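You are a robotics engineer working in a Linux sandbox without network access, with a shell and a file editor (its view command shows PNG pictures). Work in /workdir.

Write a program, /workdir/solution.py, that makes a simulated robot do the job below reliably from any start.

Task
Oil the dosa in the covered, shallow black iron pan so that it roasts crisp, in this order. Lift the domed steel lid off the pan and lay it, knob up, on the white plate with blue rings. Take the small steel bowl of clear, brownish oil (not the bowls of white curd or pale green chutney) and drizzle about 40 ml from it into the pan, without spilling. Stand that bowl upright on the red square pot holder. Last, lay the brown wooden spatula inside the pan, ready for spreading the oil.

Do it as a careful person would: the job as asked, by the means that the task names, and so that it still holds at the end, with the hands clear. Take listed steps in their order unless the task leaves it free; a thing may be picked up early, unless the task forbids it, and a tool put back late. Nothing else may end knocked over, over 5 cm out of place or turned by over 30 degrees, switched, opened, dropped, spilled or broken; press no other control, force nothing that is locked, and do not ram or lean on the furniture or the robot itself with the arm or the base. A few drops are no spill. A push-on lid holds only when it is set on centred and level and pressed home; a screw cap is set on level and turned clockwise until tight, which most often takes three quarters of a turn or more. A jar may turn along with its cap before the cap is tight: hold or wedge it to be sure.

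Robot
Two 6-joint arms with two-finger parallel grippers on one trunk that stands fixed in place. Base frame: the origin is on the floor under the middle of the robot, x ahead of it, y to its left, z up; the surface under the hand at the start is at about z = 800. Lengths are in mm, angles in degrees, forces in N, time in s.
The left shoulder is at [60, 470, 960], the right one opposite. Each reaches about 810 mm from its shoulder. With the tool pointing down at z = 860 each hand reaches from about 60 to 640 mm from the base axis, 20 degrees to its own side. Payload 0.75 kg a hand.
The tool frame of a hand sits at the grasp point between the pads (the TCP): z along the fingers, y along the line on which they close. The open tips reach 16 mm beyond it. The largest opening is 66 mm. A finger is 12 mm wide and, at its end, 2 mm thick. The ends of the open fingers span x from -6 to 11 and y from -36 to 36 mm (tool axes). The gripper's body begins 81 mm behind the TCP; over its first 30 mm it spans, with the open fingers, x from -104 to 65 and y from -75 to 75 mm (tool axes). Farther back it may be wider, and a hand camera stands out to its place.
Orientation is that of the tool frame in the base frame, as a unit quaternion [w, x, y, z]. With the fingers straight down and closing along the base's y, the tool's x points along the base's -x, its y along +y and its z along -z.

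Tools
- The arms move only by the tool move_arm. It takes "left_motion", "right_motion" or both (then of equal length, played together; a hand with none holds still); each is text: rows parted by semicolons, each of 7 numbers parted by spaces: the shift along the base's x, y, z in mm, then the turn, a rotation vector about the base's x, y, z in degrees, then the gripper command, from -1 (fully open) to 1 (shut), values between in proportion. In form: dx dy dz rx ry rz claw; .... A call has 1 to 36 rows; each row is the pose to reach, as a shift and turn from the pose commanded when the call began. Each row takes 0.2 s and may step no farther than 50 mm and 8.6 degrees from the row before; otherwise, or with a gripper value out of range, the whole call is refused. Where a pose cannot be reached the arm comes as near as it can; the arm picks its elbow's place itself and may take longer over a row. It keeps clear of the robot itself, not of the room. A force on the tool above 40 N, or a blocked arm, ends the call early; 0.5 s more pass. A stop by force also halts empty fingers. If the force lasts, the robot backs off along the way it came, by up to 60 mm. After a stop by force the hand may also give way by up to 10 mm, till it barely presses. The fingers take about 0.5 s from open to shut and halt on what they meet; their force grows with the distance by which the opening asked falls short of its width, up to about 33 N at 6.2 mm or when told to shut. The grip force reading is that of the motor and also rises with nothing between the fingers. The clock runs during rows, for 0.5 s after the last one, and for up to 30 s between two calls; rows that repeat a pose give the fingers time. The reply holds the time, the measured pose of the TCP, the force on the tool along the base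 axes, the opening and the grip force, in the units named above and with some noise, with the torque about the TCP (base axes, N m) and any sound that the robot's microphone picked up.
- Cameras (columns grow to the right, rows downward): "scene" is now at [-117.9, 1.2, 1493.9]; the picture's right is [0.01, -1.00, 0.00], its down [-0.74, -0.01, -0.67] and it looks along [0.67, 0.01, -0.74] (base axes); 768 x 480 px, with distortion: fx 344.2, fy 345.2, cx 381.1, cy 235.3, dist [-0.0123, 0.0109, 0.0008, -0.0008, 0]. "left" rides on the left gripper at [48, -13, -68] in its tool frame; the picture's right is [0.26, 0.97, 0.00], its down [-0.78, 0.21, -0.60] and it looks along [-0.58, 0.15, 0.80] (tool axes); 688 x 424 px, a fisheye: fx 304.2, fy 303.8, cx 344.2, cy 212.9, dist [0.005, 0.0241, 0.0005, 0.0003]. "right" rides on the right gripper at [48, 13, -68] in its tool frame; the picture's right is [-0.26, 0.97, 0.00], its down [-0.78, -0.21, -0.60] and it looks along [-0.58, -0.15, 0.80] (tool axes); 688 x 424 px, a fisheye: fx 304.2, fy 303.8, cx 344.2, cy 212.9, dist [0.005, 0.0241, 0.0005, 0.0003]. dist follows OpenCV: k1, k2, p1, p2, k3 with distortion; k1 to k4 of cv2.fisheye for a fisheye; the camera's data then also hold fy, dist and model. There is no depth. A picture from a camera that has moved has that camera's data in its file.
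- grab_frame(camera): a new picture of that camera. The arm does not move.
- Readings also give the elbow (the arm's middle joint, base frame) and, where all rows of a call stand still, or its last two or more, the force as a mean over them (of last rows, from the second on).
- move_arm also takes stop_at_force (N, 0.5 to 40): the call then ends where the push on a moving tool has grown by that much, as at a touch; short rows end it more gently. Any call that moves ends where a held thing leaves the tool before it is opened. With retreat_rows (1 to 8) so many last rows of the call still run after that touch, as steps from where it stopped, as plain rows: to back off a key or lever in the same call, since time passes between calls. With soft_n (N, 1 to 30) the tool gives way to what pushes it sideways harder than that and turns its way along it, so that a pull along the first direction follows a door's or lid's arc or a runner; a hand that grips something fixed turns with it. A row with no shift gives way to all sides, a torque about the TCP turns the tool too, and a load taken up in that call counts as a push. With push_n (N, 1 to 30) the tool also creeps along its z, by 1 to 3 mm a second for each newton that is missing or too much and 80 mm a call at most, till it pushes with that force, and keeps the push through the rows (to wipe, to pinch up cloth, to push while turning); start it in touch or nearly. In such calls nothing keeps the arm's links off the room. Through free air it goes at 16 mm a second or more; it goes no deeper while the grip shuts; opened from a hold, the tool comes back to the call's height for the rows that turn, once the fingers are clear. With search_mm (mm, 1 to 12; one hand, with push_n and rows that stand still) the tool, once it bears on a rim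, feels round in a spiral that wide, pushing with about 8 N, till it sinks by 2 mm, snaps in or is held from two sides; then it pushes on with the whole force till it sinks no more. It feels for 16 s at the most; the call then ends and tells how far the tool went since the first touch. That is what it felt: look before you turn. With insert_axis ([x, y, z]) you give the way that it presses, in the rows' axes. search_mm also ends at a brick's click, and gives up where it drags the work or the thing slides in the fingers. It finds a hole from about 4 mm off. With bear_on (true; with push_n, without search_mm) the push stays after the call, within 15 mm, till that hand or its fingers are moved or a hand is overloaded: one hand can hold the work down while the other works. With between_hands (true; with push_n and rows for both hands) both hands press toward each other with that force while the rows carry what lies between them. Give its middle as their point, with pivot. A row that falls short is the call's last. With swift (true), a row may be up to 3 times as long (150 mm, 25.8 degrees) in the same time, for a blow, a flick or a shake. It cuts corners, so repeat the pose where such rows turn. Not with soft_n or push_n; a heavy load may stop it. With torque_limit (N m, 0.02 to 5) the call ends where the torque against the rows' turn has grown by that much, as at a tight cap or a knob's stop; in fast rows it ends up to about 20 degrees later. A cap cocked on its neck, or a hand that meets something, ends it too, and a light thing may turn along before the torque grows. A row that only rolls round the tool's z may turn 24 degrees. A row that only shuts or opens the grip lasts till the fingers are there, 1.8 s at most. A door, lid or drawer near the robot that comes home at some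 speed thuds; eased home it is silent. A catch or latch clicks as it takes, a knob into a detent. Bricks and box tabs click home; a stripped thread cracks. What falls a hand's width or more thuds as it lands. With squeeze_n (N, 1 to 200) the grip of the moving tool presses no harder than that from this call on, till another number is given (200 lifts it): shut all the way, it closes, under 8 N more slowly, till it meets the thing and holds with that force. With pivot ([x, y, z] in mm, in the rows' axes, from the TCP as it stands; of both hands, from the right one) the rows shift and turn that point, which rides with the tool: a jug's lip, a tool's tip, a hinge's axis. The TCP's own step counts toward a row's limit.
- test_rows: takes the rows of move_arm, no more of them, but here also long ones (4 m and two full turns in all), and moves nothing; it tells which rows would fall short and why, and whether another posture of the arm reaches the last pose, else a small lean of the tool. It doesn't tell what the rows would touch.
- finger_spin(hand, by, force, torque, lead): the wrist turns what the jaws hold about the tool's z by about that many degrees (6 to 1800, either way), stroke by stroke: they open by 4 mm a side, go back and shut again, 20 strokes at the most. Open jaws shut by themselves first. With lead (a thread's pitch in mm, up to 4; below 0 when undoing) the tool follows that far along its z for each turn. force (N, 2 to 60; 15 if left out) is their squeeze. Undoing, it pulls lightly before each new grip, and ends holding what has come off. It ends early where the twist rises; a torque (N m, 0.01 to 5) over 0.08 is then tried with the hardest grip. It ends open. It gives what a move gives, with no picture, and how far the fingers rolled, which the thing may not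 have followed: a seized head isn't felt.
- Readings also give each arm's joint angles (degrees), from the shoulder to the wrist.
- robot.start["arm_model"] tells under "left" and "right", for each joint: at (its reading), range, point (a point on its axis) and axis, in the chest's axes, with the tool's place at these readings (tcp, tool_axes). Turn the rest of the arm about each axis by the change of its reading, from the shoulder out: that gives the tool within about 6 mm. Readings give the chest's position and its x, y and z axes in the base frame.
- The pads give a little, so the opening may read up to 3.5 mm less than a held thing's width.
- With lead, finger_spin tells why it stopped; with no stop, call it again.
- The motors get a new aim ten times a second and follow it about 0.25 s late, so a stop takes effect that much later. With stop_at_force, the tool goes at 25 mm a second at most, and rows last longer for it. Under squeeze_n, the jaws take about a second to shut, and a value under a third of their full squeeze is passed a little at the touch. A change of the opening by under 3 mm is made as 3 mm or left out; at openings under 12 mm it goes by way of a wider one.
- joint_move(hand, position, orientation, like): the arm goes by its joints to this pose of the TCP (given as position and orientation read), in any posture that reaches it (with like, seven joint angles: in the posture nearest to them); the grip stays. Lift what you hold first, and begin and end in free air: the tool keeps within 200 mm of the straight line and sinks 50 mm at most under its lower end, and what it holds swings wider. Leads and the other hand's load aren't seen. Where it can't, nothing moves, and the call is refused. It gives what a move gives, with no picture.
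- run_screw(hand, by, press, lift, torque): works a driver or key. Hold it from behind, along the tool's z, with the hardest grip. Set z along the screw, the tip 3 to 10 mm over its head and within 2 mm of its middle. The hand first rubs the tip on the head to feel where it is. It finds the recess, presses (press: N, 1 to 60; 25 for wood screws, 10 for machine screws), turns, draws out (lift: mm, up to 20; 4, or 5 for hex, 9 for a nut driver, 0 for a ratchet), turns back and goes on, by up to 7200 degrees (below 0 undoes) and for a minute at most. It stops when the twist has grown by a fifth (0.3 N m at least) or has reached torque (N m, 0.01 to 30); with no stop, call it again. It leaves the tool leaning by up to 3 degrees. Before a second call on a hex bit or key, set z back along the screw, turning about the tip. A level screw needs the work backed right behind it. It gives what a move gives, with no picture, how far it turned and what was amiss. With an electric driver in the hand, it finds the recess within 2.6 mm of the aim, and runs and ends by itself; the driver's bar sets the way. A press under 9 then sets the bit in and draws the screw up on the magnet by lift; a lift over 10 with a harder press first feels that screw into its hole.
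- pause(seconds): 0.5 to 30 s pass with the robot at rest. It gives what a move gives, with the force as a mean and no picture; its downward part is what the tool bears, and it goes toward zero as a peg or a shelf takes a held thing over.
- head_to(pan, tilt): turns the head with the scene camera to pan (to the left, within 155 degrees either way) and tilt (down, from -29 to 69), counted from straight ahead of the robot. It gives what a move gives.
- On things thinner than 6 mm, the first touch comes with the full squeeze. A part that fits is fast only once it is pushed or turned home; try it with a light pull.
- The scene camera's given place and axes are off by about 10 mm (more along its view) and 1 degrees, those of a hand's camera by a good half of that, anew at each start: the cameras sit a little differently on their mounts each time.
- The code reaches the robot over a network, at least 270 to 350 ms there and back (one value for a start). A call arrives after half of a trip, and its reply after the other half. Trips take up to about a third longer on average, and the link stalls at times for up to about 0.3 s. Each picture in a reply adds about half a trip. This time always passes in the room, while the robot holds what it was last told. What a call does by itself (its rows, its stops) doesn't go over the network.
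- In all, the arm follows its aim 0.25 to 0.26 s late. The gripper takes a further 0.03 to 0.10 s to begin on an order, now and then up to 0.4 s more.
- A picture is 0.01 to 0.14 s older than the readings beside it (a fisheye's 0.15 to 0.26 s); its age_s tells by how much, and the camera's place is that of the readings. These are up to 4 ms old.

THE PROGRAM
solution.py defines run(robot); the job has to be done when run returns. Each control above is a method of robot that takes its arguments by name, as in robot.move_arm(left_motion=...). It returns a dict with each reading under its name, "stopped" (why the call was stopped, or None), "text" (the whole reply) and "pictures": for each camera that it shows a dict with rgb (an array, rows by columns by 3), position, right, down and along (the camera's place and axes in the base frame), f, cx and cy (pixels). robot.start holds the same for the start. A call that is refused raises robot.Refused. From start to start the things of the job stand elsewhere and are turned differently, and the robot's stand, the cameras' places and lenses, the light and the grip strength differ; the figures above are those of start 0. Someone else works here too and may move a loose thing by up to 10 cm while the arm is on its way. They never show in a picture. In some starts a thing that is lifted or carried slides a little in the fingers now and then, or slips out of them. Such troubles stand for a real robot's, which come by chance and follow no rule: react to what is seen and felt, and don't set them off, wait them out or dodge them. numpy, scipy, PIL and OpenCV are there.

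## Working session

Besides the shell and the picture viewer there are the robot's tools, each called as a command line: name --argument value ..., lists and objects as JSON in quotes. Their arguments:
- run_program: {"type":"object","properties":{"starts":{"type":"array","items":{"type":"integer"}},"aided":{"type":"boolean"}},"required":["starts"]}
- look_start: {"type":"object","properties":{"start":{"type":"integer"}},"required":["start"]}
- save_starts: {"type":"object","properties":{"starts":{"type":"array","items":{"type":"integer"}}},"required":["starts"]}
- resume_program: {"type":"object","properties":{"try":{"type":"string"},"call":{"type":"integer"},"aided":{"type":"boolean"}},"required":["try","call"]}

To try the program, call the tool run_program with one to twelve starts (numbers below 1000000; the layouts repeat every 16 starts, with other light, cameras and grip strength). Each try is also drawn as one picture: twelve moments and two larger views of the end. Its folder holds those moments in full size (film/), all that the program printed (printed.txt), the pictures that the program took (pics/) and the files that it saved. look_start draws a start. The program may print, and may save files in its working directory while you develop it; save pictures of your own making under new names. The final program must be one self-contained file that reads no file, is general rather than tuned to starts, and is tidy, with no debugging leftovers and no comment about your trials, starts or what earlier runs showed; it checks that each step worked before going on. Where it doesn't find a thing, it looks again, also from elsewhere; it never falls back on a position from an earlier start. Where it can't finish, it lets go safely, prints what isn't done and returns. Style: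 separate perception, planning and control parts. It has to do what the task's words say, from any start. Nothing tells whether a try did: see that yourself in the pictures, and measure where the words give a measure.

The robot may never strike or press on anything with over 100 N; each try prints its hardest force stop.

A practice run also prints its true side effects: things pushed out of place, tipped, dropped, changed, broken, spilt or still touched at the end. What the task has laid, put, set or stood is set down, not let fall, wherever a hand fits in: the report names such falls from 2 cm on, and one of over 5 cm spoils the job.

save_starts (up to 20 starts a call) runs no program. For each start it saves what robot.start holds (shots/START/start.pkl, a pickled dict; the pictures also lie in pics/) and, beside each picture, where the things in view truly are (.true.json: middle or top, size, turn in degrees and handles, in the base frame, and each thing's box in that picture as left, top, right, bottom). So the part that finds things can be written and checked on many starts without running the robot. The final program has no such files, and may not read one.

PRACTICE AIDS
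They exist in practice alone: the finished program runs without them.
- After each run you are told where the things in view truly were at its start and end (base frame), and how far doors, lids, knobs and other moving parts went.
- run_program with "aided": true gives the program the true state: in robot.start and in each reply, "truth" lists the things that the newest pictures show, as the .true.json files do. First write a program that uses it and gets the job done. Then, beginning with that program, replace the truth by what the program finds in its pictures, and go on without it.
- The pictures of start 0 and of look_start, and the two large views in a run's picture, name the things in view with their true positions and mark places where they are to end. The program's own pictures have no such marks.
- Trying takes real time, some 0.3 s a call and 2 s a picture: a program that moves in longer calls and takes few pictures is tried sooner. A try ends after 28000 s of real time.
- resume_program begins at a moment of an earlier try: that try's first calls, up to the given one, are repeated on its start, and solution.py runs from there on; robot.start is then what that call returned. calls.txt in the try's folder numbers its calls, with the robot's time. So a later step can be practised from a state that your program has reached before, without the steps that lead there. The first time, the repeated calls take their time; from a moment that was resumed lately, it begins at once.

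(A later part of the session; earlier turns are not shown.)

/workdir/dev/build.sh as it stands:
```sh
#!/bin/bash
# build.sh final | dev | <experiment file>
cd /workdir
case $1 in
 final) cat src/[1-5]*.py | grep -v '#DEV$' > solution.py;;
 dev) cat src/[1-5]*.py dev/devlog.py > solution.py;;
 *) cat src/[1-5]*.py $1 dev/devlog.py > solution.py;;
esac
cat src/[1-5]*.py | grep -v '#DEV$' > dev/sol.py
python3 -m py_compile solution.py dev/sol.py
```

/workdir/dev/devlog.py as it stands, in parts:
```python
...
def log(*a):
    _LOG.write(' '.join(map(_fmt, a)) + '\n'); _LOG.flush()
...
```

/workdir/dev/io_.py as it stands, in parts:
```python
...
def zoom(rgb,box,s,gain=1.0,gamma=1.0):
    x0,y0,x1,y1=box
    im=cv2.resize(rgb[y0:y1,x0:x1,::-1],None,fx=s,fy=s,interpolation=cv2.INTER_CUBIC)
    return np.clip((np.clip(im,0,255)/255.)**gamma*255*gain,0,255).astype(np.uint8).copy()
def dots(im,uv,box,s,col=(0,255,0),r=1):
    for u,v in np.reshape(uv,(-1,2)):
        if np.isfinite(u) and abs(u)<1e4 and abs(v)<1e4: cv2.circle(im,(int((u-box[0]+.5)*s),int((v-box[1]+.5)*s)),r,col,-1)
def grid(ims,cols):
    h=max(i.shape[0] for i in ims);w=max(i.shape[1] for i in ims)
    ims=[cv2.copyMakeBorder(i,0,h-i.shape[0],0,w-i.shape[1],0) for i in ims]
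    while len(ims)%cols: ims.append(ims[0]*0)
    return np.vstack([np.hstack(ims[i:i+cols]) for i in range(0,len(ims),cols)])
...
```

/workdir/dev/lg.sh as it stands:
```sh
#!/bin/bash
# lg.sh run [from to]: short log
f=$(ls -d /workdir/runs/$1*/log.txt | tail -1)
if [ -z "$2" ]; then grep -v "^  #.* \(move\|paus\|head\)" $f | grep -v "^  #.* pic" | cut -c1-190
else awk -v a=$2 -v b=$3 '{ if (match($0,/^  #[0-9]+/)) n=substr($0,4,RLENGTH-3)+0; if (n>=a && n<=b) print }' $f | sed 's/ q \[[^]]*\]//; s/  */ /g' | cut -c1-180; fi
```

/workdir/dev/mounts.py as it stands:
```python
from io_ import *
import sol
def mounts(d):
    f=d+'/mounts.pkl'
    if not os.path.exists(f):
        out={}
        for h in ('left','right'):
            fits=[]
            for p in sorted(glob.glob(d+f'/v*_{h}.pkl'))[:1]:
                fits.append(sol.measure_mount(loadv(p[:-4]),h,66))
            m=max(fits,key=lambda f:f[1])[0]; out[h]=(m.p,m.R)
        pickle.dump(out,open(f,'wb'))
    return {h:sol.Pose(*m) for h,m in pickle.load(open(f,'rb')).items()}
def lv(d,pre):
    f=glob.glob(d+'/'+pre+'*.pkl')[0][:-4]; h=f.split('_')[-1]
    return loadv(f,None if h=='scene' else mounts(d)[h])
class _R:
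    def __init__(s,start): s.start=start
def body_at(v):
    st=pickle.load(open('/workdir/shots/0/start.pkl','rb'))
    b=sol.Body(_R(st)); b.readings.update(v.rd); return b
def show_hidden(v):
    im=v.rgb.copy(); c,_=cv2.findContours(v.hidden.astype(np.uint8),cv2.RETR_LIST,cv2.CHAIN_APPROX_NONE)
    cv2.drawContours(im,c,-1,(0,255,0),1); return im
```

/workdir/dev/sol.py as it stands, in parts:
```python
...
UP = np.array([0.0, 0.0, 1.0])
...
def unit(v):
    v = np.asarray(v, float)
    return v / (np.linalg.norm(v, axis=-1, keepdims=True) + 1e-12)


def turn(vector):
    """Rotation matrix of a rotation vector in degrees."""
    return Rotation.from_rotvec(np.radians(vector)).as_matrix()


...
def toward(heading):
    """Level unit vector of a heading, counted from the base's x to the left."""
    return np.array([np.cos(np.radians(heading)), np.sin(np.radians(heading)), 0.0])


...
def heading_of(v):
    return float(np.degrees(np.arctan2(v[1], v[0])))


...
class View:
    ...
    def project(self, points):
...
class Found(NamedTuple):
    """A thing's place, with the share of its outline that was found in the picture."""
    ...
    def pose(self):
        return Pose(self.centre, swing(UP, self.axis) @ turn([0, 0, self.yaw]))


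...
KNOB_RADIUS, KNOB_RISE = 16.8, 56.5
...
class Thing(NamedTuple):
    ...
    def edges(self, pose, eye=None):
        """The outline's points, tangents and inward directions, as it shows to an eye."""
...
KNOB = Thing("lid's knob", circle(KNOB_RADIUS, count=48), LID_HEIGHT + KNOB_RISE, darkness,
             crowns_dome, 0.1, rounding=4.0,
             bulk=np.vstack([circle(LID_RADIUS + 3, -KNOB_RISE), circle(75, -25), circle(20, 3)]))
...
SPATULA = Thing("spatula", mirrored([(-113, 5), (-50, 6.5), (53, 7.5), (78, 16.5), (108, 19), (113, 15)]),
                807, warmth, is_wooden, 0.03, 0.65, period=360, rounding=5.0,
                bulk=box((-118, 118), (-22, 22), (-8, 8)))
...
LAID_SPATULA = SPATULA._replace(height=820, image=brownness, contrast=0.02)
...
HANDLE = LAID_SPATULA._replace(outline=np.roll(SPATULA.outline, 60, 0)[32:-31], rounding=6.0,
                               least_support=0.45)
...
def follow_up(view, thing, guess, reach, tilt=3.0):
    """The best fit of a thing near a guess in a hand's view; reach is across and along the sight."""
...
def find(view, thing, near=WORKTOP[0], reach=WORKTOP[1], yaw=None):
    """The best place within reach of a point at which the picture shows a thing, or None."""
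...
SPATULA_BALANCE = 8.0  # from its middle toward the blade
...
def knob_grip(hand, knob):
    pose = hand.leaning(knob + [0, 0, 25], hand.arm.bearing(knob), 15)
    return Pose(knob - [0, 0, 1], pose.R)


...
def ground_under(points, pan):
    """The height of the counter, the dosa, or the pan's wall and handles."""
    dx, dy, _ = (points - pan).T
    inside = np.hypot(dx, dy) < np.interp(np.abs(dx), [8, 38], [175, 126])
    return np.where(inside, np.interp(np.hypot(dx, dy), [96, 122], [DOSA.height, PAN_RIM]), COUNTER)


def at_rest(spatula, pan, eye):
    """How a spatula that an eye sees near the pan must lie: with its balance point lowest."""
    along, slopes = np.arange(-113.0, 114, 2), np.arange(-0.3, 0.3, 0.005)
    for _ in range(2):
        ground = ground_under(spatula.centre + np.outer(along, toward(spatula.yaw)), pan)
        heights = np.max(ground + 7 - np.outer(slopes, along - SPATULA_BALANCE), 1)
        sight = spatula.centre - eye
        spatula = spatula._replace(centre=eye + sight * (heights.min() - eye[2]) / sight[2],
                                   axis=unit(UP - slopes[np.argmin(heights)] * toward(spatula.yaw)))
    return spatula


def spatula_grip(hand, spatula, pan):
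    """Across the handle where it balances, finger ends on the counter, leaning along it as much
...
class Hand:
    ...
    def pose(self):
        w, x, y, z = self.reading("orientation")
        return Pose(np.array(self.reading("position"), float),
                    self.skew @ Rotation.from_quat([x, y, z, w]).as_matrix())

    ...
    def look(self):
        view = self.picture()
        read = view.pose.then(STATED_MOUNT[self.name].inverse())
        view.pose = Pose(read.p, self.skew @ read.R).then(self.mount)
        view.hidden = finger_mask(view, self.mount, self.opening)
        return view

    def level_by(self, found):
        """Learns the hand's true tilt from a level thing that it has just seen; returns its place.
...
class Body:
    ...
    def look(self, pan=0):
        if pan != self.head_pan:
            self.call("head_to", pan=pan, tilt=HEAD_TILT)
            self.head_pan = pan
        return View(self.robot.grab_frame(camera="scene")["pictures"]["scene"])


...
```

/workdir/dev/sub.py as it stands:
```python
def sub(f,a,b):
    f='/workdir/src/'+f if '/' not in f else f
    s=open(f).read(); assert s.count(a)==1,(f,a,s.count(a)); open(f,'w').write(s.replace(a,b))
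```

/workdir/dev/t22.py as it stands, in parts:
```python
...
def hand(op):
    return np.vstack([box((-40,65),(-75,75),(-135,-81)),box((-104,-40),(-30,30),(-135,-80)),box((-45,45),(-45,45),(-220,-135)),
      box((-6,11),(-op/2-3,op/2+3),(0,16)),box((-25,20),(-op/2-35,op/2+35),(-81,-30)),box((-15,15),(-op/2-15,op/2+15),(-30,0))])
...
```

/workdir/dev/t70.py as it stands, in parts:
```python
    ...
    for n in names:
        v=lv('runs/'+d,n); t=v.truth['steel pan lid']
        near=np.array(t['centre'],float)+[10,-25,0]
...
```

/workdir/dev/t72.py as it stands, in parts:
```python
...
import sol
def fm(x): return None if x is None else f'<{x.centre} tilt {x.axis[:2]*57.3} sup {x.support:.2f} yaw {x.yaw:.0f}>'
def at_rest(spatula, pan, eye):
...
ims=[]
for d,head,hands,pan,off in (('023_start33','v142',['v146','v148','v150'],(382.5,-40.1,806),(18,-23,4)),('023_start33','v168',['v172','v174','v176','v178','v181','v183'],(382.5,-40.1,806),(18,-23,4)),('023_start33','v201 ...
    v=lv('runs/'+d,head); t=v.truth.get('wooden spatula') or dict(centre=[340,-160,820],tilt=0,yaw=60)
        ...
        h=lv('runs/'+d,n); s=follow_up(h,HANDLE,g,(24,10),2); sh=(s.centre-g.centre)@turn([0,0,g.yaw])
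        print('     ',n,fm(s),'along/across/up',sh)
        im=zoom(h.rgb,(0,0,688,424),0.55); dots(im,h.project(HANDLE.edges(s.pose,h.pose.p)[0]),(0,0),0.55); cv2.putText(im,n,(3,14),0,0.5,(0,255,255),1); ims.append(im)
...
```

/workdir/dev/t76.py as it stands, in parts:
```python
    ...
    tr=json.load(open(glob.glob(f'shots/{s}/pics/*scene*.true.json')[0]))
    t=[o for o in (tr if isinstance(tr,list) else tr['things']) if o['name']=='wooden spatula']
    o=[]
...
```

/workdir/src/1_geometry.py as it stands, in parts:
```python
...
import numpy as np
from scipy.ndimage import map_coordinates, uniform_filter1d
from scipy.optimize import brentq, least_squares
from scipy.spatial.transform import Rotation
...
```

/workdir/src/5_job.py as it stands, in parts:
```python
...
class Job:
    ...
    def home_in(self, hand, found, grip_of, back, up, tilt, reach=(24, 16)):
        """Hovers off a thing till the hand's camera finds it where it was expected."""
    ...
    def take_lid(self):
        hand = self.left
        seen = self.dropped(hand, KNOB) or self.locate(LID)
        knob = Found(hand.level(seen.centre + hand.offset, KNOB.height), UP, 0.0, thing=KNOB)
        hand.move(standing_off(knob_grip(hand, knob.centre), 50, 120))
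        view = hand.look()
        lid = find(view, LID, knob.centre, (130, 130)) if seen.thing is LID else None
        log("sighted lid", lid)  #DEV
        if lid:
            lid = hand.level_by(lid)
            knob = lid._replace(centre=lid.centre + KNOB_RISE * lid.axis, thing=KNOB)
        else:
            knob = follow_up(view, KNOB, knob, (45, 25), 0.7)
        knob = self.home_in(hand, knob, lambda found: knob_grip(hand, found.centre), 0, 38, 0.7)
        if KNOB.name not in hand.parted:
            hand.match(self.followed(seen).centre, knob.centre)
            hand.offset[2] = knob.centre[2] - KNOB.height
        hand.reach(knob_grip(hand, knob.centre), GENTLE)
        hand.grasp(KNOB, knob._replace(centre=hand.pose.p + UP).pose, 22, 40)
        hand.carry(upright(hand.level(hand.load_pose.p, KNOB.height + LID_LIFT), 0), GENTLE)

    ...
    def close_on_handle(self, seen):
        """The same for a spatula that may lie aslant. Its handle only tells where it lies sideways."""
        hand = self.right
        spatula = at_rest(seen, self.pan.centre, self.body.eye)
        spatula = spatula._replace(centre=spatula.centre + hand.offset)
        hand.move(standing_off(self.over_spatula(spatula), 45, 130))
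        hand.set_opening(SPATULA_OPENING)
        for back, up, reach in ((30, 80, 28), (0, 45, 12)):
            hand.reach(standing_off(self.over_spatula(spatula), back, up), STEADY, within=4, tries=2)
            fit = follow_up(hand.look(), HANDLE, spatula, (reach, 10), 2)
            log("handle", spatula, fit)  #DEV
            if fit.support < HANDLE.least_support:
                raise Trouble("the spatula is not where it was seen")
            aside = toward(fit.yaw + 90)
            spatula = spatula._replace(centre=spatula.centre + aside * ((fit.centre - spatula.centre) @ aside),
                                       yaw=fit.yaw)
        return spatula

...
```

View /tmp/m.png

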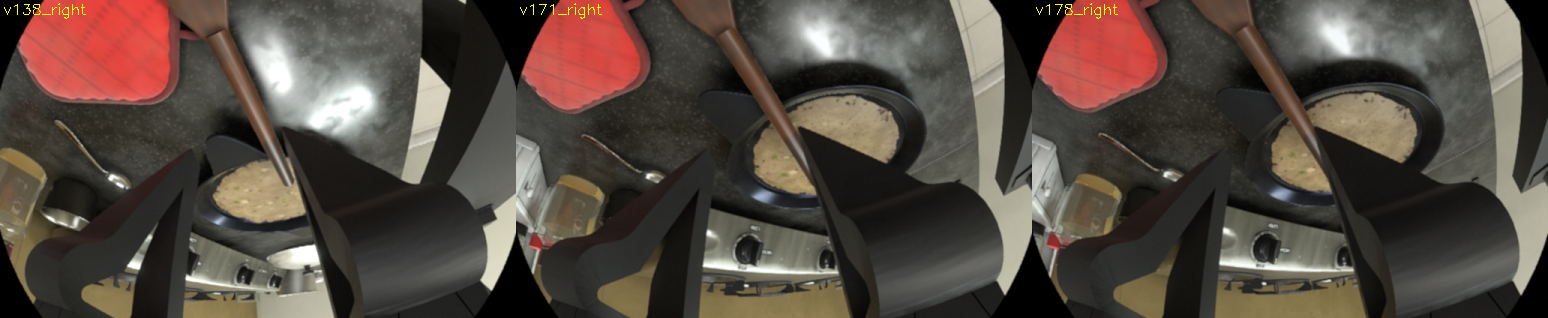

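View /tmp/m2.png

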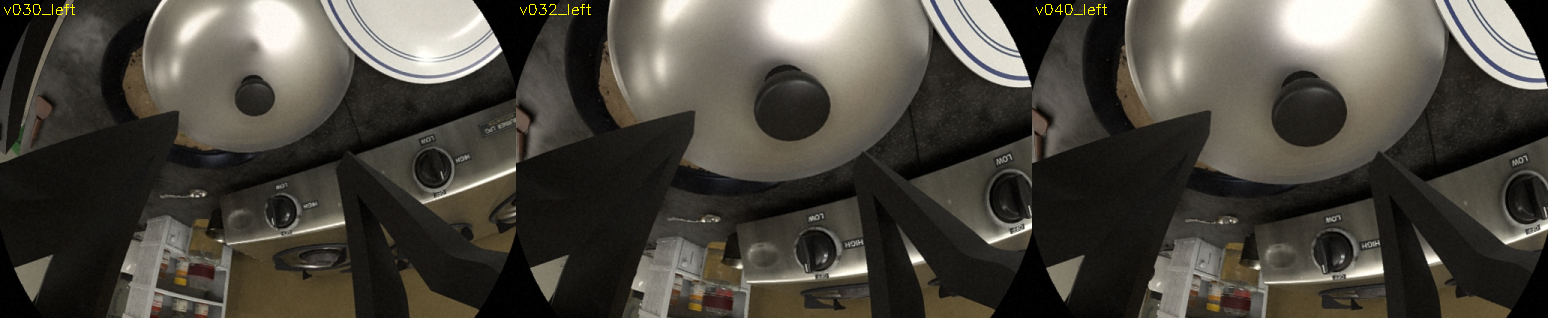

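```bash
cd /workdir; dev/build.sh dev >/dev/null; cat > dev/t80.py <<'E'
from mounts import *
from sol import *
import sol
def fm(x): return None if x is None else f'<{x.centre} tilt {x.axis[:2]*57.3} sup {x.support:.2f} yaw {x.yaw:.0f}>'
ims=[]
for n in ('v030','v032','v040'):
    h=lv('runs/027_start33',n); t=h.truth['steel pan lid']; print(n,t)
    g=Found(np.array([t['centre'][0],t['centre'][1]+10,885.]),UP,0,thing=KNOB)
    for tilt in (0.7,3,6):
        s=follow_up(h,KNOB,g,(45,25),tilt); print('   ',tilt,fm(s))
        im=zoom(h.rgb,(270,60,430,220),2.5); dots(im,h.project(KNOB.edges(s.pose,h.pose.p)[0]),(270,60),2.5); ims.append(im)
cv2.imwrite('/tmp/m.png',grid(ims,3))
E
python3 -c "import sys; sys.path.insert(0,'dev'); exec(open('dev/t80.py').read())"; dev/lg.sh 027_start33 | head -40
```

```text
v030 {'name': 'steel pan lid', 'centre': [402.0, 51.0, 852.0], 'size': [232.0, 232.0, 64.0], 'yaw': -87.0, 'tilt': 10, 'foot_top_z': [799.0, 905.0]}
    0.7 <[394.3  54.5 879.4] tilt [ 0.6 -0.2] sup 0.78 yaw 0>
    3 <[394.4  54.5 879. ] tilt [1.2 4.9] sup 0.83 yaw 0>
    6 <[394.6  54.3 878.1] tilt [ 1. 10.] sup 0.86 yaw 0>
v032 {'name': 'steel pan lid', 'centre': [402.0, 51.0, 852.0], 'size': [232.0, 232.0, 64.0], 'yaw': -87.0, 'tilt': 10, 'foot_top_z': [799.0, 905.0]}
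    0.7 <[394.8  61.9 887.5] tilt [ 0.5 -0.5] sup 0.54 yaw 0>
    3 <[402.   59.6 879.6] tilt [3.6 9. ] sup 0.89 yaw 0>
    6 <[402.   59.7 879.6] tilt [ 4.3 10.3] sup 0.89 yaw 0>
v040 {'name': 'steel pan lid', 'centre': [402.0, 51.0, 852.0], 'size': [232.0, 232.0, 64.0], 'yaw': -87.0, 'tilt': 10, 'foot_top_z': [799.0, 905.0]}
    0.7 <[405.6  55.1 875. ] tilt [0.1 0.2] sup 0.62 yaw 0>
    3 <[402.2  59.3 879.3] tilt [3.8 8.9] sup 0.88 yaw 0>
    6 <[402.1  59.5 879.5] tilt [ 4.5 10.3] sup 0.87 yaw 0>
mount left [-1.3 -2.  12.3] 1.0
mount right [-1.6  2.3  7.7] 1.0
located plate <[373.3 276.  823. ] tilt [-0.1 -0.4] sup 1.00 yaw 0>
located lid <[386.4 -40.8 824. ] tilt [ 0.  -0.1] sup 0.99 yaw 0>
sighted lid <[388.  -49.1 821.4] tilt [2.4 1.7] sup 0.88 yaw 0>
homing lid's knob <[401.9 -44.9 880. ] tilt [ 0.6 -0.6] sup 0.73 yaw 0>
followed lid <[386.7 -41.1 824. ] tilt [-0.  -0.1] sup 0.99 yaw 0>
DROP lid's knob [399.5  26.8 910.4]
TROUBLE test drop of lid's knob
followed plate <[373.4 276.6 823. ] tilt [-0.2 -0.2] sup 0.99 yaw 0>
dropped lid's knob <[387.3  60.6 880.5] tilt [-0.  0.] sup 0.81 yaw 4>
sighted lid None
homing lid's knob <[397.3  62.5 886.3] tilt [-0.6  0.7] sup 0.55 yaw 0>
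TROUBLE the lid's knob is not where it was seen
followed plate <[373.4 276.6 823. ] tilt [-0.2 -0.2] sup 0.99 yaw 0>
dropped lid's knob <[387.2  60.6 880.5] tilt [-0.  0.] sup 0.81 yaw 4>
sighted lid None
homing lid's knob <[404.5  59.4 879.5] tilt [ 1.2 -0.3] sup 0.51 yaw 0>
TROUBLE the lid's knob is not where it was seen
followed plate <[373.5 276.6 823. ] tilt [-0.2 -0.2] sup 0.99 yaw 0>
dropped lid's knob <[387.3  60.6 880.5] tilt [-0.  0.] sup 0.81 yaw 4>
sighted lid None
homing lid's knob <[398.3  62.  885. ] tilt [-0.7  0.8] sup 0.54 yaw 0>
TROUBLE the lid's knob is not where it was seen
followed plate <[373.4 276.6 823. ] tilt [-0.2 -0.2] sup 0.99 yaw 0>
dropped lid's knob <[387.3  60.6 880.5] tilt [-0.  0.] sup 0.81 yaw 4>
sighted lid None
homing lid's knob <[396.8  62.3 886.9] tilt [-0.6  0.7] sup 0.55 yaw 0>
TROUBLE the lid's knob is not where it was seen
followed plate <[373.4 276.6 823. ] tilt [-0.2 -0.2] sup 0.99 yaw 0>
dropped lid's knob <[387.3  60.6 880.5] tilt [-0.  0.] sup 0.81 yaw 4>
sighted lid None
homing lid's knob <[394.8  62.9 888.8] tilt [ 0.4 -0.3] sup 0.50 yaw 0>
TROUBLE the lid's knob is not where it was seen
located pot holder <[ 382.4 -402.4  807. ] tilt [ 0.2 -0. ] sup 1.00 yaw 84>
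located pan with the dosa <[387.6 -41.3 806. ] tilt [-0.  -0.1] sup 0.49 yaw 0>
followed pan with the dosa None
located spatula <[ 222.8 -371.1  807. ] tilt [-0.  -0.1] sup 0.99 yaw 90>
sighted spatula <[ 241.6 -388.4  820.9] tilt [-0.5 -3.2] sup 0.97 yaw 90>
homing spatula <[ 239.9 -395.7  811. ] tilt [-0.2  0.3] sup 0.95 yaw 89>
```

```bash
cd /workdir; dev/lg.sh 027_start43 | grep -n -A30 "located spatula" | cut -c1-170 | tail -28; dev/lg.sh 027_start33 | tail -22 | cut -c1-170; grep -n "pic right\|pic scene" runs/027_start43/log.txt | tail -14 | cut -c1-150;  grep -n "pic scene" runs/027_start33/log.txt | tail -8 | cut -c1-150
```

```text
36-homing spatula <[ 238.  -297.5  811.1] tilt [ 0.  -0.1] sup 0.83 yaw 259>
37-DROP spatula [ 317.  -136.9  848.9]
38-TROUBLE test drop of spatula
39-followed pan with the dosa <[414.7  62.2 806. ] tilt [-0.2 -0.1] sup 0.76 yaw 0>
40-dropped spatula <[ 330.7 -135.1  807. ] tilt [-0. -0.] sup 0.93 yaw -122>
41-handle <[ 317.4 -135.7  820.6] tilt [-3.9 -6.3] sup 0.93 yaw -122> <[ 310.  -146.3  829.5] tilt [-2.6 -4.6] sup 0.55 yaw -114>
42-handle <[ 315.2 -134.7  820.6] tilt [-3.9 -6.3] sup 0.93 yaw -114> <[ 308.5 -156.5  823.1] tilt [-3.8 -6.1] sup 0.77 yaw -114>
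43-DROP spatula [346.5 -78.9 848. ]
44-TROUBLE test drop of spatula
45-followed pan with the dosa <[415.2  62.1 806. ] tilt [-0.2 -0.1] sup 0.75 yaw 0>
46-dropped spatula <[368.  -85.7 807. ] tilt [-0.  0.] sup 0.78 yaw -127>
47-handle <[350.2 -86.6 825.8] tilt [-6.  -7.8] sup 0.78 yaw -127> <[354.2 -71.1 829.4] tilt [-5.9 -7.9] sup 0.30 yaw -126>
48-TROUBLE the spatula is not where it was seen
49-followed pan with the dosa <[413.6  61.  806. ] tilt [-0.2 -0.1] sup 0.76 yaw 0>
50-dropped spatula <[367.8 -86.1 807. ] tilt [-0. -0.] sup 0.78 yaw -128>
51-handle <[350.  -87.  825.8] tilt [-6.  -7.8] sup 0.78 yaw -128> <[341.4 -91.1 837.3] tilt [-7.4 -9.3] sup 0.23 yaw -126>
52-TROUBLE the spatula is not where it was seen
53-followed pan with the dosa <[414.5  61.3 806. ] tilt [-0.2 -0.1] sup 0.75 yaw 0>
54-dropped spatula <[367.5 -86.2 807. ] tilt [-0. -0.] sup 0.78 yaw -127>
55-handle <[349.8 -87.  825.8] tilt [-6.  -7.8] sup 0.78 yaw -127> <[346.  -82.4 835.8] tilt [-5.9 -7.9] sup 0.29 yaw -125>
56-TROUBLE the spatula is not where it was seen
57-followed pan with the dosa <[413.7  61.1 806. ] tilt [-0.2 -0.1] sup 0.76 yaw 0>
58-dropped spatula <[367.4 -86.2 807. ] tilt [-0. -0.] sup 0.79 yaw -127>
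59-handle <[349.7 -87.  825.8] tilt [-6.  -7.9] sup 0.79 yaw -127> <[354.4 -71.  832.2] tilt [-4.6 -6.6] sup 0.26 yaw -124>
60-TROUBLE the spatula is not where it was seen
61-followed pan with the dosa <[415.1  62.  806. ] tilt [-0.2 -0.1] sup 0.75 yaw 0>
62-dropped spatula <[367.9 -85.8 807. ] tilt [-0.  0.] sup 0.77 yaw -127>
63-handle <[350.1 -86.7 825.8] tilt [-6.  -7.9] sup 0.77 yaw -127> <[354.1 -71.5 829.6] tilt [-5.9 -7.8] sup 0.30 yaw -124>
handle <[ 308.6 -258.   822.6] tilt [-2.5 -6.7] sup 0.99 yaw 70> <[ 308.8 -248.5  823.9] tilt [-1.2 -4.4] sup 1.00 yaw 73>
handle <[ 306.2 -257.3  822.6] tilt [-2.5 -6.7] sup 0.99 yaw 73> <[ 306.3 -258.9  824. ] tilt [-1.2 -4.7] sup 0.96 yaw 73>
DROP spatula [ 334.7 -199.8  848.9]
TROUBLE test drop of spatula
followed pan with the dosa None
dropped spatula <[ 338.5 -185.6  807. ] tilt [-0. -0.] sup 0.84 yaw 57>
handle <[ 337.9 -203.7  829.2] tilt [-5.6 -8.5] sup 0.84 yaw 57> <[ 335.7 -192.8  833.3] tilt [-4.1 -6.9] sup 0.93 yaw 64>
handle <[ 331.9 -200.7  829.2] tilt [-5.6 -8.5] sup 0.84 yaw 64> <[ 333.3 -200.9  831.5] tilt [-4.  -6.8] sup 0.88 yaw 64>
DROP spatula [ 354.8 -157.9  848.2]
TROUBLE test drop of spatula
followed pan with the dosa None
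dropped spatula <[ 354.5 -146.4  820. ] tilt [0. 0.] sup 0.64 yaw 49>
handle <[ 362.1 -168.   829.7] tilt [5.7 6.7] sup 0.64 yaw 49> <[ 370.9 -135.4  835.5] tilt [7.3 7.9] sup 0.94 yaw 54>
handle <[ 352.2 -160.8  829.7] tilt [5.7 6.7] sup 0.64 yaw 54> <[ 359.7 -151.8  836.9] tilt [3.6 4.6] sup 0.89 yaw 53>
DROP spatula [ 376.2 -119.5  848.2]
TROUBLE test drop of spatula
followed pan with the dosa None
TROUBLE the spatula was not found
followed pan with the dosa None
TROUBLE the spatula was not found
followed pan with the dosa None
TROUBLE the spatula was not found
195:  #150 pic scene ('steel pan', [464.0, 419.0, 852.0], 5) ('wooden sp', [344.0, -88.0, 827.0], 13)
200:  #154 pic right ('steel pan', [464.0, 419.0, 852.0], 5) ('wooden sp', [344.0, -88.0, 827.0], 13)
204:  #156 pic scene ('steel pan', [464.0, 419.0, 852.0], 5) ('wooden sp', [344.0, -88.0, 827.0], 13)
206:  #157 pic scene ('steel pan', [464.0, 419.0, 852.0], 5) ('wooden sp', [344.0, -88.0, 827.0], 13)
211:  #161 pic right ('steel pan', [464.0, 419.0, 852.0], 5) ('wooden sp', [344.0, -88.0, 827.0], 13)
216:  #164 pic scene ('steel pan', [464.0, 419.0, 852.0], 5) ('wooden sp', [344.0, -88.0, 827.0], 13)
218:  #165 pic scene ('steel pan', [464.0, 419.0, 852.0], 5) ('wooden sp', [344.0, -88.0, 827.0], 13)
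223:  #169 pic right ('steel pan', [464.0, 419.0, 852.0], 5) ('wooden sp', [344.0, -88.0, 827.0], 13)
228:  #172 pic scene ('steel pan', [464.0, 419.0, 852.0], 5) ('wooden sp', [344.0, -88.0, 827.0], 13)
230:  #173 pic scene ('steel pan', [464.0, 419.0, 852.0], 5) ('wooden sp', [344.0, -88.0, 827.0], 13)
235:  #177 pic right ('steel pan', [464.0, 419.0, 852.0], 5) ('wooden sp', [344.0, -88.0, 827.0], 13)
240:  #180 pic scene ('steel pan', [464.0, 419.0, 852.0], 5) ('wooden sp', [344.0, -88.0, 827.0], 13)
242:  #181 pic scene ('steel pan', [464.0, 419.0, 852.0], 5) ('wooden sp', [344.0, -88.0, 827.0], 13)
247:  #185 pic right ('steel pan', [464.0, 419.0, 852.0], 5) ('wooden sp', [344.0, -88.0, 827.0], 13)
280:  #216 pic scene ('steel pan', [416.0, 57.0, 851.0], 10) ('wooden sp', [388.0, -105.0, 824.0], 8)
297:  #232 pic scene ('steel pan', [416.0, 57.0, 851.0], 10) ('wooden sp', [388.0, -105.0, 824.0], 8)
299:  #233 pic scene ('steel pan', [416.0, 57.0, 851.0], 10) ('wooden sp', [388.0, -105.0, 824.0], 8)
301:  #235 pic scene ('steel pan', [416.0, 57.0, 851.0], 10) ('wooden sp', [388.0, -105.0, 824.0], 8)
303:  #237 pic scene ('steel pan', [416.0, 57.0, 851.0], 10) ('wooden sp', [388.0, -105.0, 824.0], 8)
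305:  #239 pic scene ('steel pan', [416.0, 57.0, 851.0], 10) ('wooden sp', [388.0, -105.0, 824.0], 8)
307:  #241 pic scene ('steel pan', [416.0, 57.0, 851.0], 10) ('wooden sp', [388.0, -105.0, 824.0], 8)
309:  #243 pic scene ('steel pan', [416.0, 57.0, 851.0], 10) ('wooden sp', [388.0, -105.0, 824.0], 8)
```

```bash
cd /workdir; python3 - <<'E'
import sys; sys.path.insert(0,'dev')
from sub import sub
sub('3b_poses.py', '''    along, slopes = np.arange(-113.0, 114, 2), np.arange(-0.3, 0.3, 0.005)
    for _ in range(2):
        ground = ground_under(spatula.centre + np.outer(along, toward(spatula.yaw)), pan)
        heights = np.max(ground + 7 - np.outer(slopes, along - SPATULA_BALANCE), 1)
        sight = spatula.centre - eye
        spatula = spatula._replace(centre=eye + sight * (heights.min() - eye[2]) / sight[2],
                                   axis=unit(UP - slopes[np.argmin(heights)] * toward(spatula.yaw)))
    return spatula
''', '''    along, slopes = np.arange(-113.0, 114, 2), np.arange(-0.3, 0.3, 0.005)
    ends = spatula.centre + np.outer(along[[0, -1]], toward(spatula.yaw))
    for _ in range(3):
        ground = ground_under(np.linspace(*ends, len(along)), pan)
        heights = np.max(ground + 7 - np.outer(slopes, along - SPATULA_BALANCE), 1)
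        slope = slopes[np.argmin(heights)]
        drops = heights.min() + slope * (along[[0, -1]] - SPATULA_BALANCE) - eye[2]
        ends = eye + (ends - eye) * (drops / (ends - eye)[:, 2])[:, None]
    yaw = heading_of(ends[1] - ends[0])
    return spatula._replace(centre=ends.mean(0), axis=unit(UP - slope * toward(yaw)), yaw=yaw)
''')
E
dev/build.sh dev > /dev/null
cat > dev/t81.py <<'E'
from mounts import *
from sol import *
import sol
def fm(x): return None if x is None else f'<{x.centre} tilt {x.axis[:2]*57.3} sup {x.support:.2f} yaw {x.yaw:.0f}>'
ims=[]
H2=HANDLE._replace(image=warmth,contrast=0.03)
for d,head,hands,pan,off in (('023_start33','v142',['v146'],(382.5,-40.1,806),(18,-23,4)),('023_start33','v168',['v172'],(382.5,-40.1,806),(18,-23,4)),('023_start33','v201',['v205'],(382.5,-40.1,806),(18,-23,4)),('023_start34','v133',['v137'],(456,-10,806),(7,26,4)),('020_start33','v172',['v174'],(382.5,-40.1,806),(18,-23,4)),
   ('027_start34','v134',['v138'],(456.5,-10,806),(1,23,4)),('027_start34','v167',['v171','v178'],(456.5,-10,806),(1,23,4)),('027_start43','v150',['v154','v161'],(414,61,806),(-8,0,4)),('027_start33','v232',[],(387.6,-41,806),(17,-20,4))):
    try: v=lv('runs/'+d,head)
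    except Exception as e: print(d,head,'?'); continue
    t=v.truth.get('wooden spatula') or dict(centre=[340,-160,820],tilt=0,yaw=60)
    near=np.array(t['centre'],float)+[-5,5,0]-off
    f=next(filter(None,(find(v,th,near,(70,70),t['yaw']-3) for th in (SPATULA,LAID_SPATULA,HANDLE))),None)
    print(d,head,t['centre'],t['tilt'],t['yaw'],fm(f))
    if not f: continue
    f=at_rest(f,np.array(pan),v.pose.p); print('   rest',fm(f))
    g=f._replace(centre=f.centre+off,thing=HANDLE)
    for n in hands:
        h=lv('runs/'+d,n)
        for th in (HANDLE,H2):
            s=max((follow_up(h,th,g._replace(yaw=g.yaw+dy),(24,10),2) for dy in (-6,0,6)),key=lambda f:f.support); sh=(s.centre-g.centre)@turn([0,0,g.yaw])
            print('     ',n,fm(s),'along/across/up',sh)
            im=zoom(h.rgb,(0,0,688,424),0.45); dots(im,h.project(HANDLE.edges(s.pose,h.pose.p)[0]),(0,0),0.45); cv2.putText(im,n,(3,14),0,0.5,(0,255,255),1); ims.append(im)
cv2.imwrite('/tmp/m.png',grid(ims,4))
E
ls runs/027_start34/v13[0-8]*png runs/027_start34/v16[5-9]*png; python3 -c "import sys; sys.path.insert(0,'dev'); exec(open('dev/t81.py').read())"
```

```text
runs/027_start34/v133_scene.png
runs/027_start34/v134_scene.png
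runs/027_start34/v138_right.png
runs/027_start34/v166_scene.png
runs/027_start34/v167_scene.png
023_start33 v142 [307.0, -248.0, 818.0] 6 73.0 <[ 298.2 -238.7  807. ] tilt [-0. -0.] sup 0.96 yaw 69>
   rest <[ 288.5 -235.3  821.4] tilt [-2.  -6.8] sup 0.96 yaw 74>
      v146 <[ 301.9 -265.   816. ] tilt [-1.  -5.2] sup 0.97 yaw 71> along/across/up [-7.7  2.6 -9.4]
      v146 <[ 305.6 -250.3  826.6] tilt [-0.8 -4.6] sup 0.96 yaw 72> along/across/up [7.3 3.1 1.3]
023_start33 v168 [354.0, -169.0, 833.0] 3 60.0 <[ 355.6 -165.8  807. ] tilt [-0. -0.] sup 0.75 yaw 57>
   rest <[ 339.2 -155.6  833.2] tilt [6.4 7.6] sup 0.75 yaw 50>
      v172 <[ 358.4 -161.2  830.1] tilt [7.5 9. ] sup 0.97 yaw 59> along/across/up [14.  10.3 -7. ]
      v172 <[ 353.5 -168.6  834.1] tilt [7.7 9.4] sup 0.97 yaw 59> along/across/up [ 5.3  9.2 -3.1]
023_start33 v201 [391.0, -109.0, 824.0] 8 44.0 <[410.2 -67.  820. ] tilt [0. 0.] sup 0.66 yaw 44>
   rest <[402.4 -65.4 830. ] tilt [0.4 0.4] sup 0.66 yaw 44>
      v205 <[415.4 -83.9 833.5] tilt [0.7 0.6] sup 0.95 yaw 44> along/across/up [-0.4  6.7 -0.5]
      v205 <[411.5 -86.5 823.8] tilt [2.1 1.8] sup 0.96 yaw 44> along/across/up [ -5.1   7.5 -10.2]
023_start34 v133 [398.0, -198.0, 820.0] 9 -106.0 <[ 409.6 -217.   807. ] tilt [ 0. -0.] sup 0.93 yaw -115>
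   rest <[ 396.8 -214.5  822.3] tilt [-2.5 -7.3] sup 0.93 yaw -109>
      v137 <[ 392.2 -200.   830.6] tilt [-3.9 -8.8] sup 0.90 yaw -105> along/across/up [14.6 -7.3  4.3]
      v137 <[ 400.1 -180.5  826.5] tilt [-1.1 -5.8] sup 1.00 yaw -107> along/across/up [-6.4 -6.1  0.3]
020_start33 v172 [340, -160, 820] 0 60 <[ 349.  -177.9  820. ] tilt [0. 0.] sup 0.68 yaw 53>
   rest <[ 340.1 -178.4  829.6] tilt [-5.4 -9.9] sup 0.68 yaw 62>
      v174 <[ 346.6 -182.4  842.5] tilt [ -6.7 -10.8] sup 0.80 yaw 64> along/across/up [11.3 19.2  8.9]
      v174 <[ 330.5 -220.1  818.9] tilt [-3.7 -8.6] sup 1.00 yaw 63> along/across/up [-29.6  15.3 -14.7]
027_start34 v134 [404.0, -201.0, 823.0] 7 -93.0 <[ 405.3 -214.4  820. ] tilt [-0.  0.] sup 0.60 yaw -99>
   rest <[ 403.6 -216.3  821.7] tilt [-0.4 -7.4] sup 0.60 yaw -93>
      v138 <[ 402.4 -195.7  830.9] tilt [ 0.4 -5.2] sup 0.79 yaw -93> along/across/up [ 2.5 -2.   5.2]
      v138 <[ 402.5 -198.3  830.9] tilt [-0.5 -8.1] sup 0.77 yaw -92> along/across/up [ 5.1 -1.7  5.2]
027_start34 v167 [414.0, -142.0, 828.0] 13 -109.0 <[ 434.3 -163.2  807. ] tilt [0. 0.] sup 0.77 yaw -122>
   rest <[ 415.1 -161.   828.6] tilt [-4.1 -9.9] sup 0.77 yaw -112>
      v171 <[ 418.4 -125.2  832.6] tilt [-4.  -9.2] sup 0.85 yaw -109> along/across/up [-12.8  -2.8  -0.1]
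      v171 <[ 402.2 -167.   830.9] tilt [ -5.7 -11.5] sup 0.73 yaw -108> along/across/up [32.1 -1.9 -1.8]
      v178 <[ 408.3 -155.2  826.7] tilt [-2.6 -8.4] sup 0.89 yaw -110> along/across/up [18.9 -0.7 -5.9]
      v178 <[ 402.3 -166.8  832.8] tilt [-2.7 -8.7] sup 0.78 yaw -109> along/across/up [31.9 -1.8  0.1]
027_start43 v150 [344.0, -88.0, 827.0] 13 -118.0 <[367.9 -85.7 807. ] tilt [-0. -0.] sup 0.78 yaw -127>
   rest <[352.1 -85.8 826.7] tilt [-4.9 -8.3] sup 0.78 yaw -121>
      v154 <[ 333.2 -110.8  825.9] tilt [-6.5 -9.9] sup 0.74 yaw -117> along/across/up [27.1  3.4 -4.8]
      v154 <[352.2 -88.8 839.3] tilt [-6.1 -9.7] sup 0.52 yaw -116> along/across/up [-1.5  8.4  8.6]
      v161 <[ 331.1 -114.   828.6] tilt [-3.7 -7.2] sup 0.70 yaw -117> along/across/up [30.9  3.2 -2.1]
      v161 <[356.6 -81.4 837.8] tilt [-4.7 -8.3] sup 0.51 yaw -116> along/across/up [-10.1   8.5   7.1]
027_start33 v232 [388.0, -105.0, 824.0] 8 50.0 None
```

```bash
cd /workdir; python3 - <<'E'
import sys; sys.path.insert(0,'dev')
from sub import sub
sub('5_job.py', '''            fit = follow_up(hand.look(), HANDLE, spatula, (reach, 10), 2)
''', '''            view = hand.look()
            fit = max((follow_up(view, HANDLE, spatula._replace(yaw=spatula.yaw + off), (reach, 10), 2)
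                       for off in (-6, 0, 6)), key=lambda found: found.support)
''')
sub('5_job.py', '''        log("sighted lid", lid)  #DEV
        if lid:
            lid = hand.level_by(lid)
            knob = lid._replace(centre=lid.centre + KNOB_RISE * lid.axis, thing=KNOB)
        else:
            knob = follow_up(view, KNOB, knob, (45, 25), 0.7)
        knob = self.home_in(hand, knob, lambda found: knob_grip(hand, found.centre), 0, 38, 0.7)
''', '''        log("sighted lid", lid)  #DEV
        tilt = 0.7 if lid else 4.0
        if lid:
            lid = hand.level_by(lid)
            knob = lid._replace(centre=lid.centre + KNOB_RISE * lid.axis, thing=KNOB)
        else:
            knob = follow_up(view, KNOB, knob, (45, 25), tilt)
        knob = self.home_in(hand, knob, lambda found: knob_grip(hand, found.centre), 0, 38, tilt)
''')
sub('1_geometry.py', 'from scipy.ndimage import map_coordinates, uniform_filter1d\nfrom scipy.optimize import brentq, least_squares', 'from scipy.ndimage import map_coordinates\nfrom scipy.optimize import least_squares')
E
grep -n "uniform_filter1d\|brentq" src/*.py; dev/build.sh dev/e23.py
```

```text
(no output)
```

run_program --starts '[33,43]' --aided true

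```text
start 33: the program ran to its end; ended at 551 s after 281 calls; force stops 0; side effects: plate was pushed out of place; picture: runs/028_start33/film.png
truly, at the start (base frame, mm): steel pan lid middle [400.0, -50.0, 852.0], turned -90.0 degrees; dinner plate middle [380.0, 270.0, 812.0], turned -90.0 degrees; steel oil bowl middle [688.0, -216.0, 831.0], turned -90.0 degrees; iron dosa pan middle [400.0, -50.0, 813.0], turned -90.0 degrees; pot holder middle [411.0, -423.0, 806.0], turned -96.0 degrees; wooden spatula middle [234.0, -386.0, 807.0], turned 90.0 degrees; right burner knob middle [588.0, -24.0, 881.0], turned to 0.0 degrees (shut 0.0, open 170.0); middle burner knob middle [588.0, 207.0, 881.0], turned to 0.0 degrees (shut 0.0, open 170.0); oil spoon middle [565.0, -250.0, 807.0], turned 82.0 degrees; lid middle [722.0, -313.0, 940.0], turned -72.0 degrees; black pepper jar middle [780.0, -445.0, 1045.0], turned 180.0 degrees; oil jar middle [722.0, -313.0, 874.0], turned -72.0 degrees; iron turner middle [260.0, 441.0, 804.0], turned -90.0 degrees; turmeric jar middle [765.0, -445.0, 923.0], turned 180.0 degrees; spice rack middle [778.0, -443.0, 951.0], turned -90.0 degrees
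truly, at the end (base frame, mm): steel pan lid middle [390.0, 456.0, 832.0], turned -96.0 degrees; dinner plate middle [359.0, 672.0, 812.0], turned -83.0 degrees; steel oil bowl middle [688.0, -216.0, 831.0], turned -90.0 degrees; iron dosa pan middle [400.0, -50.0, 813.0], turned -90.0 degrees; pot holder middle [411.0, -423.0, 806.0], turned -96.0 degrees; wooden spatula middle [399.0, -48.0, 822.0], turned 52.0 degrees; iron turner middle [260.0, 441.0, 804.0], turned -90.0 degrees; left burner knob middle [588.0, 433.0, 881.0], turned to 0.0 degrees (shut 0.0, open 170.0); dish cloth middle [303.0, -753.0, 801.0], its own corners [[224.0, -668.0, 801.0], [219.0, -827.0, 801.0], [378.0, -834.0, 801.0], [383.0, -675.0, 801.0]], 100% lying open
truly, parts that move: right burner knob turns from 0 (shut) to 170 (open) degrees: 0 at the start, 0 to 0 on the way, 0 at the end; middle burner knob turns from 0 (shut) to 170 (open) degrees: 0 at the start, 0 to 0 on the way, 0 at the end; left burner knob turns from 0 (shut) to 170 (open) degrees: 0 at the start, 0 to 0 on the way, 0 at the end; top right drawers drawer slides from 0 (shut) to 475 (open) mm: 0 at the start, 0 to 0 on the way, 0 at the end
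Trouble: test drop of lid's knob.
Trouble: test drop of lid's knob.
Trouble: test drop of lid's knob.
Trouble: test drop of spatula.
Trouble: test drop of spatula.
Trouble: test drop of spatula.
Trouble: test drop of spatula.
The step did not hold; doing it again.
Trouble: the spatula is not where it was seen.
The step did not hold; doing it again.
True False

start 43: the program ran to its end; ended at 484 s after 252 calls; force stops 0; side effects: none; picture: runs/028_start43/film.png
truly, at the start (base frame, mm): steel pan lid middle [400.0, 50.0, 852.0], turned -90.0 degrees; dinner plate middle [450.0, 410.0, 812.0], turned 88.0 degrees; steel oil bowl middle [688.0, -116.0, 831.0], turned -90.0 degrees; iron dosa pan middle [400.0, 50.0, 813.0], turned -90.0 degrees; pot holder middle [417.0, -275.0, 806.0], turned -117.0 degrees; wooden spatula middle [235.0, -301.0, 807.0], turned -103.0 degrees; oil spoon middle [565.0, -150.0, 807.0], turned 82.0 degrees; right burner knob middle [588.0, 76.0, 881.0], turned to 0.0 degrees (shut 0.0, open 170.0); lid middle [722.0, -213.0, 940.0], turned -72.0 degrees; cinnamon jar middle [685.0, -345.0, 923.0], turned 180.0 degrees; middle burner knob middle [588.0, 307.0, 881.0], turned to 0.0 degrees (shut 0.0, open 170.0); oil jar middle [722.0, -213.0, 874.0], turned -72.0 degrees
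truly, at the end (base frame, mm): steel pan lid middle [463.0, 424.0, 851.0], turned -89.0 degrees; dinner plate middle [450.0, 410.0, 812.0], turned 88.0 degrees; steel oil bowl middle [688.0, -116.0, 831.0], turned -90.0 degrees; iron dosa pan middle [400.0, 50.0, 813.0], turned -90.0 degrees; pot holder middle [417.0, -275.0, 806.0], turned -117.0 degrees; wooden spatula middle [380.0, -2.0, 823.0], turned -124.0 degrees; iron turner middle [260.0, 541.0, 804.0], turned -90.0 degrees; dish cloth middle [303.0, -653.0, 801.0], its own corners [[224.0, -568.0, 801.0], [219.0, -727.0, 801.0], [378.0, -734.0, 801.0], [383.0, -575.0, 801.0]], 100% lying open; left burner knob middle [588.0, 533.0, 881.0], turned to 0.0 degrees (shut 0.0, open 170.0); middle burner knob middle [588.0, 307.0, 881.0], turned to 0.0 degrees (shut 0.0, open 170.0); tongs middle [565.0, -595.0, 815.0], turned -90.0 degrees
truly, parts that move: right burner knob turns from 0 (shut) to 170 (open) degrees: 0 at the start, 0 to 0 on the way, 0 at the end; middle burner knob turns from 0 (shut) to 170 (open) degrees: 0 at the start, 0 to 0 on the way, 0 at the end; left burner knob turns from 0 (shut) to 170 (open) degrees: 0 at the start, 0 to 0 on the way, 0 at the end; top right drawers drawer slides from 0 (shut) to 475 (open) mm: 0 at the start, 0 to 0 on the way, 0 at the end; right pot cupboard door turns from 0 (shut) to 108 (open) degrees: 0 at the start, 0 to 0 on the way, 0 at the end; second right drawers drawer slides from 0 (shut) to 475 (open) mm: 0 at the start, 0 to 0 on the way, 0 at the end
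Trouble: test drop of lid's knob.
Trouble: test drop of lid's knob.
Trouble: test drop of lid's knob.
Trouble: test drop of spatula.
Trouble: test drop of spatula.
Trouble: test drop of spatula.
Trouble: test drop of spatula.
Trouble: the spatula is not where it was seen.
Trouble: the spatula is not where it was seen.
Trouble: the fingers missed the spatula.
True False
```

```bash
cd /workdir; dev/lg.sh 028_start33 | head -42 | cut -c1-150; dev/lg.sh 028_start43 | tail -32 | cut -c1-170
```

```text
mount left [-1.3 -2.  12.3] 1.0
mount right [-1.6  2.3  7.7] 1.0
located plate <[373.3 276.  823. ] tilt [-0.1 -0.4] sup 1.00 yaw 0>
located lid <[386.2 -40.8 824. ] tilt [ 0.1 -0.1] sup 1.00 yaw 0>
sighted lid <[388.1 -49.1 821.4] tilt [2.5 1.5] sup 0.90 yaw 0>
homing lid's knob <[402.1 -45.1 880. ] tilt [ 0.6 -0.7] sup 0.79 yaw 0>
followed lid <[386.6 -41.1 824. ] tilt [-0.  -0.1] sup 0.99 yaw 0>
DROP lid's knob [399.4  27.7 909.4]
TROUBLE test drop of lid's knob
followed plate <[373.4 276.7 823. ] tilt [-0.2 -0.2] sup 0.99 yaw 0>
dropped lid's knob <[378.4  62.  880.5] tilt [-0.  0.] sup 0.81 yaw 4>
sighted lid None
homing lid's knob <[394.7  61.8 879.3] tilt [1.2 9.1] sup 0.90 yaw 0>
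MOVED 38 dinner plate [380.0, 274.0, 827.0] [380.0, 296.0, 831.0] -90.0 -89.0
MOVED 39 dinner plate [380.0, 296.0, 831.0] [379.0, 339.0, 834.0] -89.0 -89.0
MOVED 40 dinner plate [379.0, 339.0, 834.0] [378.0, 365.0, 833.0] -89.0 -89.0
DROP lid's knob [390.5 170.4 909.7]
TROUBLE test drop of lid's knob
followed plate <[376.2 368.4 823. ] tilt [-0.1  0.4] sup 0.94 yaw 0>
dropped lid's knob <[378.9 165.8 880.5] tilt [-0.  0.] sup 0.81 yaw -4>
sighted lid None
homing lid's knob <[397.7 167.8 873.6] tilt [1.4 6.5] sup 0.89 yaw 0>
MOVED 55 dinner plate [380.0, 365.0, 829.0] [378.0, 417.0, 830.0] -88.0 -87.0
MOVED 56 dinner plate [378.0, 417.0, 830.0] [376.0, 455.0, 830.0] -87.0 -87.0
DROP lid's knob [395.6 254.2 912. ]
TROUBLE test drop of lid's knob
followed plate <[373.9 458.4 823. ] tilt [-0.3  0. ] sup 0.98 yaw 0>
dropped lid's knob <[382.  244.9 880.5] tilt [-0.  0.] sup 0.83 yaw 4>
sighted lid None
homing lid's knob <[400.3 248.1 872. ] tilt [0.4 6.7] sup 0.87 yaw 0>
MOVED 71 dinner plate [378.0, 456.0, 830.0] [375.0, 496.0, 831.0] -86.0 -85.0
MOVED 72 dinner plate [375.0, 496.0, 831.0] [371.0, 541.0, 830.0] -85.0 -84.0
MOVED 73 dinner plate [371.0, 541.0, 830.0] [368.0, 582.0, 831.0] -84.0 -84.0
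MOVED 74 dinner plate [368.0, 582.0, 831.0] [363.0, 623.0, 831.0] -84.0 -84.0
MOVED 75 dinner plate [363.0, 623.0, 831.0] [359.0, 666.0, 830.0] -84.0 -82.0
in hand None [390.  454.3 908.5] [15.9 -4.4 -0.5]
followed plate None
followed plate None
lies lid's knob <[366.3 444.2 880.5] tilt [0. 0.] sup 0.84 yaw 0> 16.09
located pot holder <[ 382.2 -402.3  807. ] tilt [ 0.2 -0. ] sup 1.00 yaw 84>
located pan with the dosa <[388.5 -40.7 806. ] tilt [-0.  -0.1] sup 0.74 yaw 0>
followed pan with the dosa <[388.5 -40.7 806. ] tilt [-0.  -0.1] sup 0.74 yaw 0>
TROUBLE test drop of spatula
followed pan with the dosa <[414.9  61.3 806. ] tilt [-0.2 -0.1] sup 0.79 yaw 0>
dropped spatula <[ 330.  -136.9  807. ] tilt [-0. -0.] sup 0.93 yaw -122>
handle <[ 315.2 -139.9  821.1] tilt [-3.2 -6.3] sup 0.93 yaw -117> <[ 298.  -175.3  821.4] tilt [-2.4 -5.3] sup 0.82 yaw -114>
handle <[ 313.8 -139.3  821.1] tilt [-3.2 -6.3] sup 0.93 yaw -114> <[ 291.8 -193.   824.4] tilt [-3.3 -6.5] sup 0.86 yaw -114>
DROP spatula [346.4 -79.7 848.7]
TROUBLE test drop of spatula
followed pan with the dosa <[414.9  61.4 806. ] tilt [-0.2 -0.1] sup 0.76 yaw 0>
dropped spatula <[366.9 -81.  807. ] tilt [-0. -0.] sup 0.77 yaw -128>
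handle <[346.1 -85.  827.2] tilt [-5.  -8.5] sup 0.77 yaw -121> <[341.6 -88.6 825. ] tilt [ -6.4 -10.3] sup 0.75 yaw -116>
handle <[343.9 -83.9 827.2] tilt [-5.  -8.5] sup 0.77 yaw -116> <[349.  -78.  825.9] tilt [-5.3 -9.1] sup 0.68 yaw -117>
DROP spatula [366.1 -37.9 848.3]
TROUBLE test drop of spatula
followed pan with the dosa <[415.9  62.  806. ] tilt [-0.2 -0.1] sup 0.79 yaw 0>
dropped spatula <[379.9 -27.9 820. ] tilt [0. 0.] sup 0.62 yaw -120>
handle <[370.  -29.2 829.2] tilt [4.5 6.5] sup 0.62 yaw -125> <[367.  -37.  823.5] tilt [3.4 5.5] sup 0.87 yaw -119>
handle <[371.  -29.8 829.2] tilt [4.5 6.5] sup 0.62 yaw -119> <[371.  -32.5 826.7] tilt [4.7 6.9] sup 0.84 yaw -120>
DROP spatula [386.7   1.7 849.1]
TROUBLE test drop of spatula
followed pan with the dosa <[413.9  61.2 806. ] tilt [-0.2 -0.1] sup 0.78 yaw 0>
located spatula <[ 272.9 -650.2  807. ] tilt [ 0. -0.] sup 0.74 yaw 176>
sighted spatula None
TROUBLE the spatula is not where it was seen
followed pan with the dosa <[414.9  61.4 806. ] tilt [-0.2 -0.1] sup 0.78 yaw 0>
located spatula <[ 273.3 -650.3  807. ] tilt [ 0. -0.] sup 0.74 yaw 176>
sighted spatula None
TROUBLE the spatula is not where it was seen
followed pan with the dosa <[414.7  62.2 806. ] tilt [-0.2 -0.1] sup 0.77 yaw 0>
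dropped spatula <[361.9 -48.3 820. ] tilt [-0. -0.] sup 0.69 yaw -125>
handle <[346.6 -54.8 831.9] tilt [ -5.5 -11. ] sup 0.69 yaw -117> <[354.8 -39.4 819.2] tilt [-4.2 -9. ] sup 0.67 yaw -122>
handle <[345.5 -54.1 831.9] tilt [ -5.5 -11. ] sup 0.69 yaw -122> <[359.1 -40.3 814.8] tilt [-3.7 -9.1] sup 0.57 yaw -120>
TROUBLE the fingers missed the spatula
```

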